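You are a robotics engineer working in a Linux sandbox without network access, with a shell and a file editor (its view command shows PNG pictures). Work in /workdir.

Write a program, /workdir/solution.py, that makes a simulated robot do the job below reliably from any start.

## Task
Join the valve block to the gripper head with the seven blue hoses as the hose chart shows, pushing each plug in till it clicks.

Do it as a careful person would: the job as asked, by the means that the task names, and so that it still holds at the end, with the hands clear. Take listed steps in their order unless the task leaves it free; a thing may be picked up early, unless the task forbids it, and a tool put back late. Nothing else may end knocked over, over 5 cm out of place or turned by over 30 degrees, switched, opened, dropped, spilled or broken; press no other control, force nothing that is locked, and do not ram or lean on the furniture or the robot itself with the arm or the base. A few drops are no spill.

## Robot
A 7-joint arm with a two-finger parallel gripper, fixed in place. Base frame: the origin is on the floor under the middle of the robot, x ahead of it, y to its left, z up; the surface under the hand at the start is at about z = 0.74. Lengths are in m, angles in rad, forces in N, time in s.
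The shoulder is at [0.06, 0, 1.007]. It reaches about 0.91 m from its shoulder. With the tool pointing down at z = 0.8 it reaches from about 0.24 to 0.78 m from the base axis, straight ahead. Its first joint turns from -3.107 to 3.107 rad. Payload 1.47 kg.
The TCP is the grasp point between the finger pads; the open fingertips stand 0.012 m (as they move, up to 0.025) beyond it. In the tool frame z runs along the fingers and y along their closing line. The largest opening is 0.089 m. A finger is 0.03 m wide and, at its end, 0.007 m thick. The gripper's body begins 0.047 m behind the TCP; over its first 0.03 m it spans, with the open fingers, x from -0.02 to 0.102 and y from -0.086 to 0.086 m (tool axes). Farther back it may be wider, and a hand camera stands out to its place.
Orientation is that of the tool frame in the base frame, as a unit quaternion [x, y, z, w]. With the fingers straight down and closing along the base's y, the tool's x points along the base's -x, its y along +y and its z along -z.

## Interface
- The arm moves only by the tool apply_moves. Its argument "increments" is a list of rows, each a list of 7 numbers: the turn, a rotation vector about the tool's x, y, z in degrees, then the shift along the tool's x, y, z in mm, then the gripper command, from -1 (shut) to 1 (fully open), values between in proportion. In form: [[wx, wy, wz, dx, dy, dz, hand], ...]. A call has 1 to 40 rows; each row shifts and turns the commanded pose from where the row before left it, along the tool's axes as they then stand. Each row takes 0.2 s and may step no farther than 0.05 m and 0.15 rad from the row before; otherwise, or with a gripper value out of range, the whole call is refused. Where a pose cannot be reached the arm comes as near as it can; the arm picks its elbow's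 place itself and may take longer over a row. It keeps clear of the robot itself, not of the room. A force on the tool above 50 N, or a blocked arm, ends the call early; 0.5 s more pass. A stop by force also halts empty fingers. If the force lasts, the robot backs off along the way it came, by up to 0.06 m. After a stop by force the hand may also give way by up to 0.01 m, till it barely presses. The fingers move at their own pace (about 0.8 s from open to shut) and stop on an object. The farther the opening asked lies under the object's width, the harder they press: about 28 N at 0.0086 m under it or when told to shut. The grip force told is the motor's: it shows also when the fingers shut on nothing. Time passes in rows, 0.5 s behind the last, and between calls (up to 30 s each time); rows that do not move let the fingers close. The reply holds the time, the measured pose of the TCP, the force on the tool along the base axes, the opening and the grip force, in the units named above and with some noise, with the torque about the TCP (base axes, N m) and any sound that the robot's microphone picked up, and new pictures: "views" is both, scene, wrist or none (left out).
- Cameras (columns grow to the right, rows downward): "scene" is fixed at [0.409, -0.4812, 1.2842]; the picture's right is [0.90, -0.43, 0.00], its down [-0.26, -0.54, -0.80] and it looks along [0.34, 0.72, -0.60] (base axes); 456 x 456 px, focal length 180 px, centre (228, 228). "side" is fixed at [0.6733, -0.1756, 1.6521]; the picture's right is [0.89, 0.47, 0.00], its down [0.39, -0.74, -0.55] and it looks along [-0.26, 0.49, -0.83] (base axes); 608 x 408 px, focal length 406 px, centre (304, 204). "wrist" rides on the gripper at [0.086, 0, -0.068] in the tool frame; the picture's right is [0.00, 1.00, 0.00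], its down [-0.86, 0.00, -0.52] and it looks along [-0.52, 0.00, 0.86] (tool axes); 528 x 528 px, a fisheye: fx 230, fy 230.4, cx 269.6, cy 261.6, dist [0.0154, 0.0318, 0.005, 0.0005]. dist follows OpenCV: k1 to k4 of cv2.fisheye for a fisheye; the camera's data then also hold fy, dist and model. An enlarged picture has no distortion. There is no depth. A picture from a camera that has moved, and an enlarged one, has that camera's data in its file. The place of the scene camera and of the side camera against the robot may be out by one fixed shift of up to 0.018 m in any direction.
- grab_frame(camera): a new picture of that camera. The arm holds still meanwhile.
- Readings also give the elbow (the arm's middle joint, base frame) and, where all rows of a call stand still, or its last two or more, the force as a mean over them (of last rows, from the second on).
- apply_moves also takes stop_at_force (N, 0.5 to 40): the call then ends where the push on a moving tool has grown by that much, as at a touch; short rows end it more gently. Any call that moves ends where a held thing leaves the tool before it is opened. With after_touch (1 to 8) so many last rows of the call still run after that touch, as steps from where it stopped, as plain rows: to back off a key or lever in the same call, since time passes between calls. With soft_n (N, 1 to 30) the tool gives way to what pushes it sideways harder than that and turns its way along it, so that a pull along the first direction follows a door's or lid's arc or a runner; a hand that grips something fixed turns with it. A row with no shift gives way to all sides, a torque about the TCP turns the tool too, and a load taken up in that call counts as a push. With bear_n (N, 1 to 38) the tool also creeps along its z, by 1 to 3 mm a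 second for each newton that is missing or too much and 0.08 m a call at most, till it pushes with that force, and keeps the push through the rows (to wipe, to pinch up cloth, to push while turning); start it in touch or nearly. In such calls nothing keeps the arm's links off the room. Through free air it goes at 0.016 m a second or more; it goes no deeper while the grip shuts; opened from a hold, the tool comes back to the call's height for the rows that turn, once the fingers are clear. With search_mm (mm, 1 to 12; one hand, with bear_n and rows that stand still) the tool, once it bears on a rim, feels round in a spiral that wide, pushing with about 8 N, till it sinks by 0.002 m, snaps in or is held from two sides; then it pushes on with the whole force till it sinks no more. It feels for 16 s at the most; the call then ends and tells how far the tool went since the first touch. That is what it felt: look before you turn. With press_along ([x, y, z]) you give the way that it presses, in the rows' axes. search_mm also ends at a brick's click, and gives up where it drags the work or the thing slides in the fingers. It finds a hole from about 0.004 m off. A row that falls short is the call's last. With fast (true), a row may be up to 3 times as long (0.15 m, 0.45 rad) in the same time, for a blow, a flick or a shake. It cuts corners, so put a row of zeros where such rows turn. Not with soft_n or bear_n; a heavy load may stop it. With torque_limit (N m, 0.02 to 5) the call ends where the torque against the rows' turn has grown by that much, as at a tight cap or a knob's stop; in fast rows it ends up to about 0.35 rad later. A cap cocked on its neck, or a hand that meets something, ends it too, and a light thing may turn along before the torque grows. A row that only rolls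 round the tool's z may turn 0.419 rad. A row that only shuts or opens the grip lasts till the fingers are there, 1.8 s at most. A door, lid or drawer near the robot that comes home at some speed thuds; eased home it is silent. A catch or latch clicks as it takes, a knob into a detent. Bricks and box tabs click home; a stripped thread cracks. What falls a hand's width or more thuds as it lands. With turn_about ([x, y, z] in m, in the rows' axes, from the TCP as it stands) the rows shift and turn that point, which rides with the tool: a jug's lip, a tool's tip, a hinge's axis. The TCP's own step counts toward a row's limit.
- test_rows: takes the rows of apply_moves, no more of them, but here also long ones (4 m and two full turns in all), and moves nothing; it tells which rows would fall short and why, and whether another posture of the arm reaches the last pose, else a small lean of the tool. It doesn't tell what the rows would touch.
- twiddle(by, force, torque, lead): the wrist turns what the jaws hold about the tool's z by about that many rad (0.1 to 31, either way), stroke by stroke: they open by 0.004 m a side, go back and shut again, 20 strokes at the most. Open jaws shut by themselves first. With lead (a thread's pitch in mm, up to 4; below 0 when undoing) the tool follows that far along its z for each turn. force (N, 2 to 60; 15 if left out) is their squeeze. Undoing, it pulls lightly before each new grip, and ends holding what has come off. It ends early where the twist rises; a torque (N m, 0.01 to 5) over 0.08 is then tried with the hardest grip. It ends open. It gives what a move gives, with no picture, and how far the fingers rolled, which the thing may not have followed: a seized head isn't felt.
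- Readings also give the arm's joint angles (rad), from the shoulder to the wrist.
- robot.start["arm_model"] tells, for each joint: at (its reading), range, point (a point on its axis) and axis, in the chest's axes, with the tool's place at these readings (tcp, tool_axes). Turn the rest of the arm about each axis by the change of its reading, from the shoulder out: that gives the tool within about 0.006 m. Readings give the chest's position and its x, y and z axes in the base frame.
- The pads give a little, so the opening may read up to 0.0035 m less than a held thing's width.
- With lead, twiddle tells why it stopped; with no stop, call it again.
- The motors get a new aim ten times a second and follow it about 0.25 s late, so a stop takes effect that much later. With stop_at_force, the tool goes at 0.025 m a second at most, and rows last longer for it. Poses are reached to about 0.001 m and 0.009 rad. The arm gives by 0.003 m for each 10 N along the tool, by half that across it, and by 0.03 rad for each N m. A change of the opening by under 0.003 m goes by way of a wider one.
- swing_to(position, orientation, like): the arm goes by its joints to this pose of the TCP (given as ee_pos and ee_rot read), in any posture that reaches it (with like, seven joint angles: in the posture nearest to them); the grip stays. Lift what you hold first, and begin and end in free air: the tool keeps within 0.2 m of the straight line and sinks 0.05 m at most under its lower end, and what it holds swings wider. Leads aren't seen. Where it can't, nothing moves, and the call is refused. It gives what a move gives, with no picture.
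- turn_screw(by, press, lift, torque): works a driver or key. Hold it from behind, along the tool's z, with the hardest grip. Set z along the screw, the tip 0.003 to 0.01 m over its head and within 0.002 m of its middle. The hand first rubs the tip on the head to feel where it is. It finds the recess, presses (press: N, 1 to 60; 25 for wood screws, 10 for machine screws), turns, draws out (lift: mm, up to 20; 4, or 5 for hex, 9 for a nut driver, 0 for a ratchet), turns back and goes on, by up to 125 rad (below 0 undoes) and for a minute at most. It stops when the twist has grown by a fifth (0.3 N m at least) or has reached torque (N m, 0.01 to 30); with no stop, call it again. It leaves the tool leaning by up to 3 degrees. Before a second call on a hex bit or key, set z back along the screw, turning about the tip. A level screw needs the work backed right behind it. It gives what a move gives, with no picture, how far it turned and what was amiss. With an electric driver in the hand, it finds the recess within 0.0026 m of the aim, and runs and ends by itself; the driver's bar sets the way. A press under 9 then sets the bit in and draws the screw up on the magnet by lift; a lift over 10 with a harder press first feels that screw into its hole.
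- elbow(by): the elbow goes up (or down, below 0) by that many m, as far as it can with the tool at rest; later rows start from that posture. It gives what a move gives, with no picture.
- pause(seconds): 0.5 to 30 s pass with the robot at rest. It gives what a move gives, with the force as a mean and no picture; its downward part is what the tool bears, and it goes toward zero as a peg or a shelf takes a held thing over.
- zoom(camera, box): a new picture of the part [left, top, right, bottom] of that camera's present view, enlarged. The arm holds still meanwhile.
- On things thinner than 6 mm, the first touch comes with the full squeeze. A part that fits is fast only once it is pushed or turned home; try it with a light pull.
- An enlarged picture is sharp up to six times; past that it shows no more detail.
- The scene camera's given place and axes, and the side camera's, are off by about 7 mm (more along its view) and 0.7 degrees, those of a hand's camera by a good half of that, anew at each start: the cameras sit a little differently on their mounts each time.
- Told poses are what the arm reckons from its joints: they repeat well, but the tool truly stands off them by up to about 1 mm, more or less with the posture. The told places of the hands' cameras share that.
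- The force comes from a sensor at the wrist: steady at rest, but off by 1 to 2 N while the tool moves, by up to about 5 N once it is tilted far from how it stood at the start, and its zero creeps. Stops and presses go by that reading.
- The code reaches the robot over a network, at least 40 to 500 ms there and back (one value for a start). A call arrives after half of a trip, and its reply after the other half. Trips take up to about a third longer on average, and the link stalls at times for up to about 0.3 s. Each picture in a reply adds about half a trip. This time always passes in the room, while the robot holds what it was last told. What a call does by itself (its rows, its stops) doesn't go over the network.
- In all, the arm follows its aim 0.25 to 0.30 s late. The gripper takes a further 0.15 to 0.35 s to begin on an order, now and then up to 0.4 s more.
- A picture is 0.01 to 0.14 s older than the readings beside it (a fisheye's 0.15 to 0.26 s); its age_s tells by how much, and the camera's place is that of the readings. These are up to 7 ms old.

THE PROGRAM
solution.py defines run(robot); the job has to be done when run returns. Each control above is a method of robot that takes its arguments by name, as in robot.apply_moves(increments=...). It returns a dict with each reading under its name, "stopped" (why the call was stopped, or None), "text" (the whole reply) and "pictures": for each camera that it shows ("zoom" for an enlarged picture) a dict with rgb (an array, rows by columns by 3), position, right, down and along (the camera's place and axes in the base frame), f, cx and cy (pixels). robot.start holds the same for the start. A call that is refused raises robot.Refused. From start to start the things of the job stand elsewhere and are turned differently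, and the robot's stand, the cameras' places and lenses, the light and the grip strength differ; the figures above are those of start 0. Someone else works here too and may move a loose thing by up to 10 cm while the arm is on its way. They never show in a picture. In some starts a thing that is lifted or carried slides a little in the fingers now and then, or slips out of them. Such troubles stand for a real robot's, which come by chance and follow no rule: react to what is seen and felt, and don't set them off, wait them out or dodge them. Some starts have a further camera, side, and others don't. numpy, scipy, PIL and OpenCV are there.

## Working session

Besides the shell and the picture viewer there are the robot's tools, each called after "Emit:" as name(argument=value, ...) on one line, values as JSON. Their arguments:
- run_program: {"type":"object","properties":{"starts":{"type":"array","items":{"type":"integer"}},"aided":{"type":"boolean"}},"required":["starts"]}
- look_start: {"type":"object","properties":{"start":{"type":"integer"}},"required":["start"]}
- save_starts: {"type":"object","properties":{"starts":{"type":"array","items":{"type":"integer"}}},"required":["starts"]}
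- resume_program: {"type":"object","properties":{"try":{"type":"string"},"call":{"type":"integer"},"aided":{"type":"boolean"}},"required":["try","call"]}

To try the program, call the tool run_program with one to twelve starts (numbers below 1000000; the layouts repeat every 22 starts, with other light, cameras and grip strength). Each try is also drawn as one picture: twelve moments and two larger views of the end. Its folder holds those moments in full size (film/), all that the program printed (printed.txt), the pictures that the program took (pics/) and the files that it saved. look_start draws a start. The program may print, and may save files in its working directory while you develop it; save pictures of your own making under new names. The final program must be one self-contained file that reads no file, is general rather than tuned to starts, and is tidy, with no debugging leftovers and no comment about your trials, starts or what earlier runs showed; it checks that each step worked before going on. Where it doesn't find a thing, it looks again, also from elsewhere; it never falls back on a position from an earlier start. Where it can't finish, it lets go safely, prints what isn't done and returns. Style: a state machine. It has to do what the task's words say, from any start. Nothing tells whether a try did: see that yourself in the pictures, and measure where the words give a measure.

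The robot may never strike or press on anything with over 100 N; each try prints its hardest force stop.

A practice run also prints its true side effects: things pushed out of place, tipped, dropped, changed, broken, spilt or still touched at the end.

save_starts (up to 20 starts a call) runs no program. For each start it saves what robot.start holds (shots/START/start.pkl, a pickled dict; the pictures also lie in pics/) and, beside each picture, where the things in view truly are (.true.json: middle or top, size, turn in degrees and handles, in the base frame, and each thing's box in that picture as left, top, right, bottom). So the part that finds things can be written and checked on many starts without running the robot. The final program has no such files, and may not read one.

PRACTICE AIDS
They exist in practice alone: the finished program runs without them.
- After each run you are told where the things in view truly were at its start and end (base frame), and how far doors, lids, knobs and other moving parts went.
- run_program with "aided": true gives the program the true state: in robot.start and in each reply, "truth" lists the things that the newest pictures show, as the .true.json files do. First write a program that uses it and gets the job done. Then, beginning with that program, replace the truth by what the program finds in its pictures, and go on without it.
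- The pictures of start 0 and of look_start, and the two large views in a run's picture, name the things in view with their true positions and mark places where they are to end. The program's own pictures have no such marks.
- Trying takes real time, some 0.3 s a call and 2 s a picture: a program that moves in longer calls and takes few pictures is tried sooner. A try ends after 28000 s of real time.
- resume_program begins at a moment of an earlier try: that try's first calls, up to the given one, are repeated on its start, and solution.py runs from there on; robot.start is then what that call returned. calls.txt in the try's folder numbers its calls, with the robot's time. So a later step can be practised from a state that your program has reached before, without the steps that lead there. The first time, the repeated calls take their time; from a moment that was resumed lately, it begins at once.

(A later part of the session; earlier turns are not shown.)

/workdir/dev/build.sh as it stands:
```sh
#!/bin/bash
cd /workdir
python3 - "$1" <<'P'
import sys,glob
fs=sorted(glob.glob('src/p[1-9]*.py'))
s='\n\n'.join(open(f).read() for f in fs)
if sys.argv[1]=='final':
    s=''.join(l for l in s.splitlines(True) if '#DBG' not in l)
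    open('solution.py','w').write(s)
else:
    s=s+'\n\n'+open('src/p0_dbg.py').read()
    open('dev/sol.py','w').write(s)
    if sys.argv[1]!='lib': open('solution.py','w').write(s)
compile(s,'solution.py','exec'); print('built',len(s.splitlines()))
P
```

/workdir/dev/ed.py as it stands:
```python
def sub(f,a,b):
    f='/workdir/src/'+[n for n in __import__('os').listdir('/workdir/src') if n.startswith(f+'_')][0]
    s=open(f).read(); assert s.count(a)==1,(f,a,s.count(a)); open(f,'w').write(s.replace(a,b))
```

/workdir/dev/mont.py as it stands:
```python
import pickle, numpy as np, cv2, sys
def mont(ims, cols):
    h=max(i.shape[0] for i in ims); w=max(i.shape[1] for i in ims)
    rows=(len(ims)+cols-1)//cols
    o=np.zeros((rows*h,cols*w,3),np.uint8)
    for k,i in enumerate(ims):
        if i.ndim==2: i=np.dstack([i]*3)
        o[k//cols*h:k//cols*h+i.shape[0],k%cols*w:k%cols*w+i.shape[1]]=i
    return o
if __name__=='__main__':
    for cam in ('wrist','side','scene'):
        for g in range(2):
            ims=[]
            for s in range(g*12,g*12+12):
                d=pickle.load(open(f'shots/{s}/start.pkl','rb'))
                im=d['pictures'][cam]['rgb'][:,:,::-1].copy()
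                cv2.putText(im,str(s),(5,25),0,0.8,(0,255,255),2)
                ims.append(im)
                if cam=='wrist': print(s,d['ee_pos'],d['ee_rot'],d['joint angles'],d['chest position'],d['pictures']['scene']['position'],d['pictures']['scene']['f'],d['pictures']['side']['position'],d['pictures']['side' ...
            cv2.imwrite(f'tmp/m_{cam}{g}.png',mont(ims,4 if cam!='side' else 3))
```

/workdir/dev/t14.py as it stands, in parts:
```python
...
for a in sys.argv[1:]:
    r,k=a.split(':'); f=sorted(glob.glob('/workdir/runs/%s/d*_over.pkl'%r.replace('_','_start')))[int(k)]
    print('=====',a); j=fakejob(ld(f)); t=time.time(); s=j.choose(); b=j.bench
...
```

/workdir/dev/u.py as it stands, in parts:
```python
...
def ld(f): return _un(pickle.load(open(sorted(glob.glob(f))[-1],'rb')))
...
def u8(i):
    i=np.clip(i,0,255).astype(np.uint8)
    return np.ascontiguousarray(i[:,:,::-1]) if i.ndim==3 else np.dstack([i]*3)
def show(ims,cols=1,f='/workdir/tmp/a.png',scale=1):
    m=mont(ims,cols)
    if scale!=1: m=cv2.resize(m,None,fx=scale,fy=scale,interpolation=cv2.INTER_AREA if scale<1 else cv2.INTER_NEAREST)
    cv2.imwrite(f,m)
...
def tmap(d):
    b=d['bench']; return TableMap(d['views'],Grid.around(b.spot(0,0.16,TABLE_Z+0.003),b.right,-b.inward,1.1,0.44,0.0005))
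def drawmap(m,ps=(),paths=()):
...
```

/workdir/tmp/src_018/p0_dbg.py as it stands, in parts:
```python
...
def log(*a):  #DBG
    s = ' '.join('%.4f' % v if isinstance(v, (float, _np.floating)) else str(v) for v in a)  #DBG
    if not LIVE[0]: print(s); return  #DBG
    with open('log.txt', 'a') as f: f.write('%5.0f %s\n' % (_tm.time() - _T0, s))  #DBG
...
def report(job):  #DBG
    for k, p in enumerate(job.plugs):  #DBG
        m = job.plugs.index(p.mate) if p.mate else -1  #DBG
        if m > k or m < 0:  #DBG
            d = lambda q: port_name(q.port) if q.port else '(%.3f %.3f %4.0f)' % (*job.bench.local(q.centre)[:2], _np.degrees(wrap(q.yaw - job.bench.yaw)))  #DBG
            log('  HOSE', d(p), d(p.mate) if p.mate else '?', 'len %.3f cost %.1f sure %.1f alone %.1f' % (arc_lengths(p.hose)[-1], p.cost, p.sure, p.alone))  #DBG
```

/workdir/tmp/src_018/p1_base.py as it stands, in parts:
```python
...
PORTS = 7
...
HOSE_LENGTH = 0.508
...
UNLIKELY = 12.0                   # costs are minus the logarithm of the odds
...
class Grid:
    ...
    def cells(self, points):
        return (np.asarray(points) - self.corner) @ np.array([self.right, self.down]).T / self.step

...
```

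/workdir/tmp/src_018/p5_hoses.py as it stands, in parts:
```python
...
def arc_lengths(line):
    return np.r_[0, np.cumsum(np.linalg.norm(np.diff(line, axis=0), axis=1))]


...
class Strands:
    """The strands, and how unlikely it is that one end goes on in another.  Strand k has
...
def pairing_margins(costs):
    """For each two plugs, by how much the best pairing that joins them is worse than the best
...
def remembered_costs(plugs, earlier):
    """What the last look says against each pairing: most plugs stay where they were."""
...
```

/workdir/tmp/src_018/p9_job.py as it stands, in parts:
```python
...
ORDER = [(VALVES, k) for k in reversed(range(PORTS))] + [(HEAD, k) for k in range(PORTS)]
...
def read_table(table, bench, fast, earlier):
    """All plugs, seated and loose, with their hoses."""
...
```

```bash
cd /workdir/dev; grep "HOSE 4 \|?\|WANT" ../runs/018_start63/log.txt | sed -n 18,50p | cut -c7-100; python3 - <<'E'
from u import *
f='/workdir/runs/018_start63/d077_over.pkl'
d=ld(f); m=tmap(d); b=d['bench']; ps=read_table(m,b,set(ORDER),[])
im=drawmap(m,ps,[m.cells(p.hose) for k,p in enumerate(ps) if p.mate is None or ps.index(p.mate)>k])
st=Strands(m,ps); im2=drawmap(m,(),st.lines)
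c=np.s_[50:750,450:1750]
z=np.s_[150:450,650:1083]
show([im[c],cv2.resize(u8(m.image*230)[z],None,fx=3,fy=3,interpolation=cv2.INTER_CUBIC)],1,scale=0.85)
E
```

```text
WANT 2 [-0.3634  0.0664  0.007 ] 12.3099
  HOSE 4 ? len 0.060 cost 6.8 sure 8.8 alone 12.2
  HOSE (0.182 0.211 -104) ? len 0.420 cost 0.9 sure 8.8 alone 12.2
WANT 1 [-0.3668  0.1262  0.007 ] 16.3365
  HOSE 4 ? len 0.061 cost 5.8 sure 9.2 alone 12.1
  HOSE (0.182 0.210 -104) ? len 0.419 cost 0.9 sure 9.2 alone 11.1
WANT A [0.1703 0.159  0.007 ] 14.3032
  HOSE 4 ? len 0.063 cost 4.5 sure 12.3 alone 15.0
  HOSE (0.182 0.210 -103) ? len 0.425 cost 0.8 sure 12.3 alone 10.5
WANT A [0.1086 0.2293 0.007 ] 12.1853
  HOSE 4 ? len 0.058 cost 9.8 sure 7.7 alone 9.4
  HOSE (0.182 0.210 -104) ? len 0.420 cost 1.3 sure 7.7 alone 9.4
WANT A [0.1729 0.1436 0.007 ] 15.5496
  HOSE 4 ? len 0.061 cost 8.0 sure 7.6 alone 10.9
  HOSE (0.182 0.210 -104) ? len 0.418 cost 1.5 sure 7.6 alone 10.9
WANT B [0.254  0.0388 0.007 ] 13.9913
  HOSE 4 ? len 0.065 cost 5.0 sure 9.1 alone 12.4
  HOSE (0.182 0.210 -104) ? len 0.424 cost 1.1 sure 9.1 alone 11.8
WANT B [0.2546 0.0929 0.007 ] 7.8608
  HOSE 4 ? len 0.061 cost 5.9 sure 8.9 alone 11.7
  HOSE (0.182 0.210 -104) ? len 0.416 cost 1.0 sure 8.9 alone 11.7
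WANT C [0.1729 0.112  0.007 ] 8.1711
  HOSE 4 ? len 0.059 cost 7.1 sure 9.4 alone 12.3
  HOSE (0.181 0.211 -103) ? len 0.419 cost 1.1 sure 9.4 alone 10.1
WANT D [0.2909 0.25   0.007 ] 22.9291
  HOSE 4 ? len 0.062 cost 6.8 sure 9.3 alone 12.0
  HOSE (0.181 0.210 -110) ? len 0.414 cost 1.6 sure 9.3 alone 8.7
WANT E [0.3839 0.0932 0.007 ] 24.4894
  HOSE 4 ? len 0.065 cost 5.2 sure 11.2 alone 13.9
  HOSE (0.181 0.210 -110) ? len 0.421 cost 1.3 sure 11.2 alone 9.3
WANT E [0.3842 0.0926 0.007 ] 27.0077
  HOSE 4 ? len 0.063 cost 5.8 sure 11.5 alone 13.4
  HOSE (0.179 0.218 -113) ? len 0.415 cost 1.1 sure 11.5 alone 9.6
plugs 12 2 [(0.96, 0.76), (0.95, 0.76)]
```

View /workdir/tmp/a.png

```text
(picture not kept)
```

```bash
cd /workdir/dev && python3 - <<'E'
from ed import sub
sub('p5','''    margins = pairing_margins(costs + remembered_costs(plugs, earlier))
''','''    join_broken_lines(costs, lines)
    if len(plugs) == 2 * PORTS:           # no plug is out of sight
        costs += 0.5 * UNLIKELY * np.eye(len(plugs))
    margins = pairing_margins(costs + remembered_costs(plugs, earlier))
''')
sub('p5','''def trace_hoses(table, plugs, earlier):''','''def join_broken_lines(costs, lines):
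    """Two lines that break off, as at a sharp bend, may be one hose if their lengths suit."""
    for a, b in itertools.combinations([a for a, b in lines if a == b], 2):
        line = np.vstack([lines[a, a], lines[b, b][::-1]])
        cost = costs[a, a] + costs[b, b] + 150 * max(0.0, arc_lengths(line)[-1] - HOSE_LENGTH - 0.01)
        if cost < costs[a, b]:
            costs[a, b] = costs[b, a] = cost
            lines[a, b], lines[b, a] = line, line[::-1]


def trace_hoses(table, plugs, earlier):''')
E
cd ..; dev/build.sh dev; for r in 44 49; do grep -B16 "cannot be pushed" runs/018_start$r/log.txt | grep -v "   \. " | cut -c1-150; done; for f in runs/018*/log.txt; do awk '/WANT/{w=$3} /pressed search False/{printf "%s:S ", w} /pressed rock.*(0.08|0.15|0.12)/{printf "%s ",$3} END{print ""}' $f; done; grep -h "in hand" runs/018*/log.txt | tr -d '[]' | awk '{print $6,$8,$10}' | python3 -c "
import sys,numpy as np
A=np.loadtxt(sys.stdin)*[1000,1000,1]
for q in (0,2,10,50,90,98,100): print(q,np.percentile(A,q,axis=0).round(1))"
```

```text
built 2083
 1743 hover fit 0.7808 [ 0.0006 -0.0007 -0.0016] [ 0.0834 -0.3664]
 1743 DUMP d072_hover.pkl
 1743 grip -0.0344 0.0260 [ 7. -0.] 0.0013
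 1749 STATE carry
 1753 lead 0.0000 8 0.8428
 1774 STATE insert
 1776 in hand 0.7162 0.0140 [-0.0019 -0.0001  0.0015] [ 0.337  -0.6737]
 1776 DUMP d073_hand.pkl
 1776 TROUBLE the plug cannot be pushed home as it is held
  568 hover fit 0.8719 [ 0.0005  0.     -0.0005] [-0.2785 -0.1917]
  568 DUMP d020_hover.pkl
  568 grip -0.0344 0.0260 [7. 0.] 0.0013
  574 STATE carry
  580 lead 0.0000 8 0.8433
  597 STATE insert
  599 in hand 0.7502 0.0140 [-0.0019 -0.0011  0.0016] [ 0.8781 -0.9145]
  599 DUMP d021_hand.pkl
  599 TROUBLE the plug cannot be pushed home as it is held
rock0.00 
rock0.00 
rock0.00 
rock0.00 1:S A:S 
G:S 
rock0.00 rock0.00 
rock0.00 A:S rock0.00 rock0.08 rock0.15 rock0.00 rock0.00 
A:S rock0.00 
7:S 1:S rock0.00 rock0.00 rock0.00 

rock0.00 rock0.00 
5:S 1:S 
0 [-2.3 -0.9 -9. ]
2 [-1.8 -0.4 -3.6]
10 [-1.3  0.1 -2.5]
50 [-0.6  0.8  0.1]
90 [0.1 1.8 0.8]
98 [0.5 2.2 2.3]
100 [1.  2.7 4.8]
```

```bash
cd /workdir/dev && python3 - <<'E'
from ed import sub
sub('p6','(0.0015 - slack / 2)','(0.0015 - 0.75 * slack)')
E
cd ..; dev/build.sh dev; cd dev; cat > t20.py <<'E'
from u import *
import types
for a in sys.argv[1:]:
    r,k=a.split(':'); f=sorted(glob.glob('/workdir/runs/%s/d*_over.pkl'%r.replace('_','_start')))[int(k)]
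    print('==',a,f[-13:]); d=ld(f); ps=read_table(tmap(d),d['bench'],set(ORDER),[])
    for p in ps: p.__dict__.setdefault('cost',0); p.__dict__.setdefault('alone',0)
    report(types.SimpleNamespace(plugs=ps,bench=d['bench']))
E
python3 t20.py 018_63:0 018_63:-1 018_63:14 016_15:-1
```

```text
built 2083
== 018_63:0 d002_over.pkl
plugs 0 13 [(0.99, 0.7), (0.99, 0.65)]
  HOSE (-0.236 0.252   91) (0.311 0.248  -91) len 0.507 cost 0.0 sure 20.1 alone 20.1
  HOSE (-0.367 0.262   89) (0.179 0.275  -92) len 0.508 cost 0.2 sure 9.9 alone 9.9
  HOSE (-0.144 0.195   80) (0.382 0.094  -78) len 0.507 cost 0.7 sure 7.5 alone 7.5
  HOSE (-0.231 0.035   95) (0.315 0.036  -95) len 0.506 cost 0.1 sure 19.4 alone 19.4
  HOSE (-0.365 0.064   92) (0.008 0.274  171) len 0.508 cost 0.1 sure 10.6 alone 10.6
  HOSE (-0.367 0.127   91) (0.179 0.112  -89) len 0.507 cost 0.0 sure 19.5 alone 19.5
  HOSE (0.318 0.212 -102) (-0.038 0.318  154) len 0.407 cost 1.2 sure 17.7 alone 17.7
== 018_63:-1 d123_over.pkl
plugs 12 2 [(0.97, 0.79), (0.95, 0.59)]
  HOSE 7 E len 0.515 cost 0.3 sure 28.7 alone 28.7
  HOSE 6 (0.266 0.254 -106) len 0.509 cost 0.1 sure 14.1 alone 14.1
  HOSE 5 D len 0.518 cost 0.6 sure 14.1 alone 14.1
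  HOSE 4 (0.179 0.219 -114) len 0.509 cost 6.1 sure 8.6 alone 8.6
  HOSE 3 B len 0.508 cost 3.6 sure 4.7 alone 4.7
  HOSE 2 A len 0.512 cost 2.4 sure 4.7 alone 4.7
  HOSE 1 C len 0.520 cost 0.8 sure 6.0 alone 6.0
== 018_63:14 d049_over.pkl
plugs 7 7 [(1.0, 0.66), (0.98, 0.68)]
  HOSE 7 (0.386 0.092  -66) len 0.508 cost 0.0 sure 29.5 alone 29.5
  HOSE 6 (0.236 0.283 -101) len 0.510 cost 0.1 sure 25.0 alone 25.0
  HOSE 5 (0.286 0.249  -86) len 0.513 cost 0.3 sure 34.4 alone 34.4
  HOSE 4 (0.182 0.210 -103) len 0.523 cost 6.1 sure 9.8 alone 9.8
  HOSE 3 (0.254 0.038  -75) len 0.507 cost 0.1 sure 27.7 alone 27.7
  HOSE 2 (0.109 0.229 -148) len 0.513 cost 1.2 sure 17.9 alone 17.9
  HOSE 1 (0.179 0.112  -85) len 0.511 cost 0.6 sure 9.8 alone 9.8
== 016_15:-1 d193_over.pkl
plugs 14 0 []
  HOSE 7 E len 0.521 cost 2.1 sure 1.2 alone 1.2
  HOSE 6 G len 0.516 cost 1.3 sure 8.4 alone 8.4
  HOSE 5 D len 0.513 cost 1.7 sure 1.2 alone 1.2
  HOSE 4 F len 0.520 cost 2.8 sure 2.0 alone 2.0
  HOSE 3 B len 0.505 cost 0.2 sure 17.3 alone 17.3
  HOSE 2 A len 0.457 cost 7.7 sure 4.5 alone 4.5
  HOSE 1 C len 0.514 cost 1.5 sure 4.5 alone 4.5
```

```bash
cd /workdir; python3 - <<'E'
import glob,re,collections,numpy as np
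ok={'1C','2A','3B','4F','5D','6G','7E'}; n=0; neg=[]; wants=[]
for f in sorted(glob.glob('runs/01[2-8]*/log.txt')):
    last=None
    for l in open(f):
        m=re.search(r'HOSE (\w) (\w) len.*sure (\S+) alone (\S+)',l)
        if m and m[1]+m[2] not in ok and m[2]+m[1] not in ok: print(f[5:17],l.strip())
        m=re.search(r'HOSE.*sure (\S+) alone (\S+)',l)
        if m:
            n+=1
            if float(m[2])<0: neg.append((float(m[2]),float(m[1]),f[5:17]))
        m=re.search(r'WANT ([A-G]) \[.*\] (\S+)',l)
        if m: last=float(m[2])
        if 'STATE release' in l and last is not None: wants.append(last)
print(n,len(neg),sorted(neg)[:20]); print(len(wants),np.percentile(wants,[0,2,5,10,25,50]))
E
```

```text
013_start19/ 930   HOSE 1 2 len 0.513 cost 4.2 sure 6.2 alone 1.8
013_start19/ 945   HOSE 1 2 len 0.040 cost 20.4 sure 4.0 alone -1.7
013_start19/ 962   HOSE 1 2 len 0.515 cost 2.7 sure 9.3 alone 3.3
013_start19/ 978   HOSE 1 2 len 0.508 cost 3.7 sure 8.6 alone 2.6
013_start19/ 993   HOSE 1 2 len 0.514 cost 4.1 sure 9.1 alone 3.1
013_start19/ 1008   HOSE 1 2 len 0.040 cost 20.4 sure 6.3 alone 0.3
013_start19/ 1024   HOSE 1 2 len 0.515 cost 2.6 sure 9.7 alone 3.7
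013_start19/ 1041   HOSE 1 2 len 0.506 cost 3.1 sure 8.4 alone 2.4
013_start19/ 1057   HOSE 1 2 len 0.513 cost 5.0 sure 9.3 alone 3.3
013_start19/ 1072   HOSE 1 2 len 0.040 cost 20.4 sure 6.3 alone 0.3
013_start19/ 1087   HOSE 1 2 len 0.514 cost 3.0 sure 9.4 alone 3.4
013_start19/ 1100   HOSE 1 2 len 0.505 cost 3.6 sure 8.3 alone 2.3
013_start19/ 1114   HOSE 1 2 len 0.513 cost 3.2 sure 9.4 alone 3.4
013_start19/ 1127   HOSE 1 2 len 0.040 cost 20.4 sure 6.3 alone 0.3
013_start4/l 1080   HOSE 1 A len 0.534 cost 2.4 sure 10.1 alone 7.7
013_start4/l 1080   HOSE 2 C len 0.499 cost 0.4 sure 14.9 alone 14.0
014_start28/ 1625   HOSE 6 E len 0.494 cost 2.2 sure 2.1 alone 1.3
016_start15/ 2905   HOSE 2 C len 0.468 cost 4.7 sure 0.2 alone -3.3
016_start15/ 2905   HOSE 1 A len 0.502 cost 8.8 sure 0.2 alone -5.1
016_start15/ 2935   HOSE 2 C len 0.467 cost 4.7 sure 0.9 alone -3.5
016_start15/ 2935   HOSE 1 A len 0.495 cost 8.4 sure 0.9 alone -5.2
016_start15/ 3065   HOSE 2 C len 0.467 cost 4.8 sure 0.5 alone -3.6
016_start15/ 3065   HOSE 1 A len 0.495 cost 9.4 sure 0.5 alone -5.3
018_start63/ 2393   HOSE 6 D len 0.541 cost 3.2 sure 11.3 alone 8.8
7729 89 [(-6.2, 0.9, '016_start15/'), (-6.2, 0.9, '016_start15/'), (-5.7, 0.3, '016_start15/'), (-5.5, 0.5, '013_start21/'), (-5.4, 0.6, '016_start15/'), (-5.3, 0.5, '016_start15/'), (-5.3, 1.6, '013_start12/'), (-5.2, 0.9, '016_start15/'), (-5.1, 0.2, '016_start15/'), (-5.0, 0.7, '016_start15/'), (-4.4, 0.7, '016_start15/'), (-4.1, 1.2, '016_start15/'), (-4.1, 1.4, '016_start15/'), (-3.9, 0.6, '016_start15/'), (-3.8, 3.3, '013_start3/l'), (-3.6, 0.5, '016_start15/'), (-3.6, 1.0, '016_start15/'), (-3.5, 0.9, '016_start15/'), (-3.5, 1.6, '016_start15/'), (-3.5, 1.9, '016_start15/')]
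221 [ 6.9745   8.33306 11.6564  13.3667  15.1864  18.4561 ]
```

```bash
cd /workdir && ls src dev runs && wc -l src/*.py solution.py
```

```text
dev:
base0.py
build.sh
cam0.py
ed.py
ev.sh
m.py
mont.py
mp.py
ov.py
pr.py
s.sh
seg.sh
sol.py
stress.py
t1.py
t10.py
t11.py
t12.py
t13.py
t14.py
t15.py
t16.py
t17.py
t18.py
t19.py
t2.py
t20.py
t3.py
t4.py
t5.py
t6.py
t7.py
t8.py
t9.py
u.py

runs:
003_start0
004_start18
005_start18
005_start19
005_start2
006_start18
007_start18
008_start18
008_start21
009_start0
009_start1
009_start2
009_start3
009_start4
009_start5
009_start6
009_start7
009_start8
009_start9
010_start10
010_start11
010_start12
010_start13
010_start14
010_start15
010_start16
010_start17
010_start19
010_start20
011_start18
011_start2
011_start9
012_start18
012_start5
012_start9
013_start0
013_start12
013_start19
013_start20
013_start21
013_start3
013_start4
013_start7
014_start22
014_start23
014_start24
014_start28
014_start29
014_start30
014_start32
014_start33
014_start35
014_start36
014_start41
014_start42
015_start24
016_start15
016_start16
016_start17
016_start24
017_start15
017_start16
017_start17
017_start24
018_start44
018_start47
018_start48
018_start49
018_start51
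018_start53
018_start56
018_start59
018_start62
018_start63
018_start64
018_start65

src:
p0_dbg.py
p1_base.py
p2_blocks.py
p2b_chart.py
p3_plugs.py
p4_table.py
p5_hoses.py
p6_grips.py
p9_job.py
    37 src/p0_dbg.py
   405 src/p1_base.py
   141 src/p2_blocks.py
    65 src/p2b_chart.py
   127 src/p3_plugs.py
    88 src/p4_table.py
   255 src/p5_hoses.py
   296 src/p6_grips.py
   653 src/p9_job.py
  2083 solution.py
  4150 total
```

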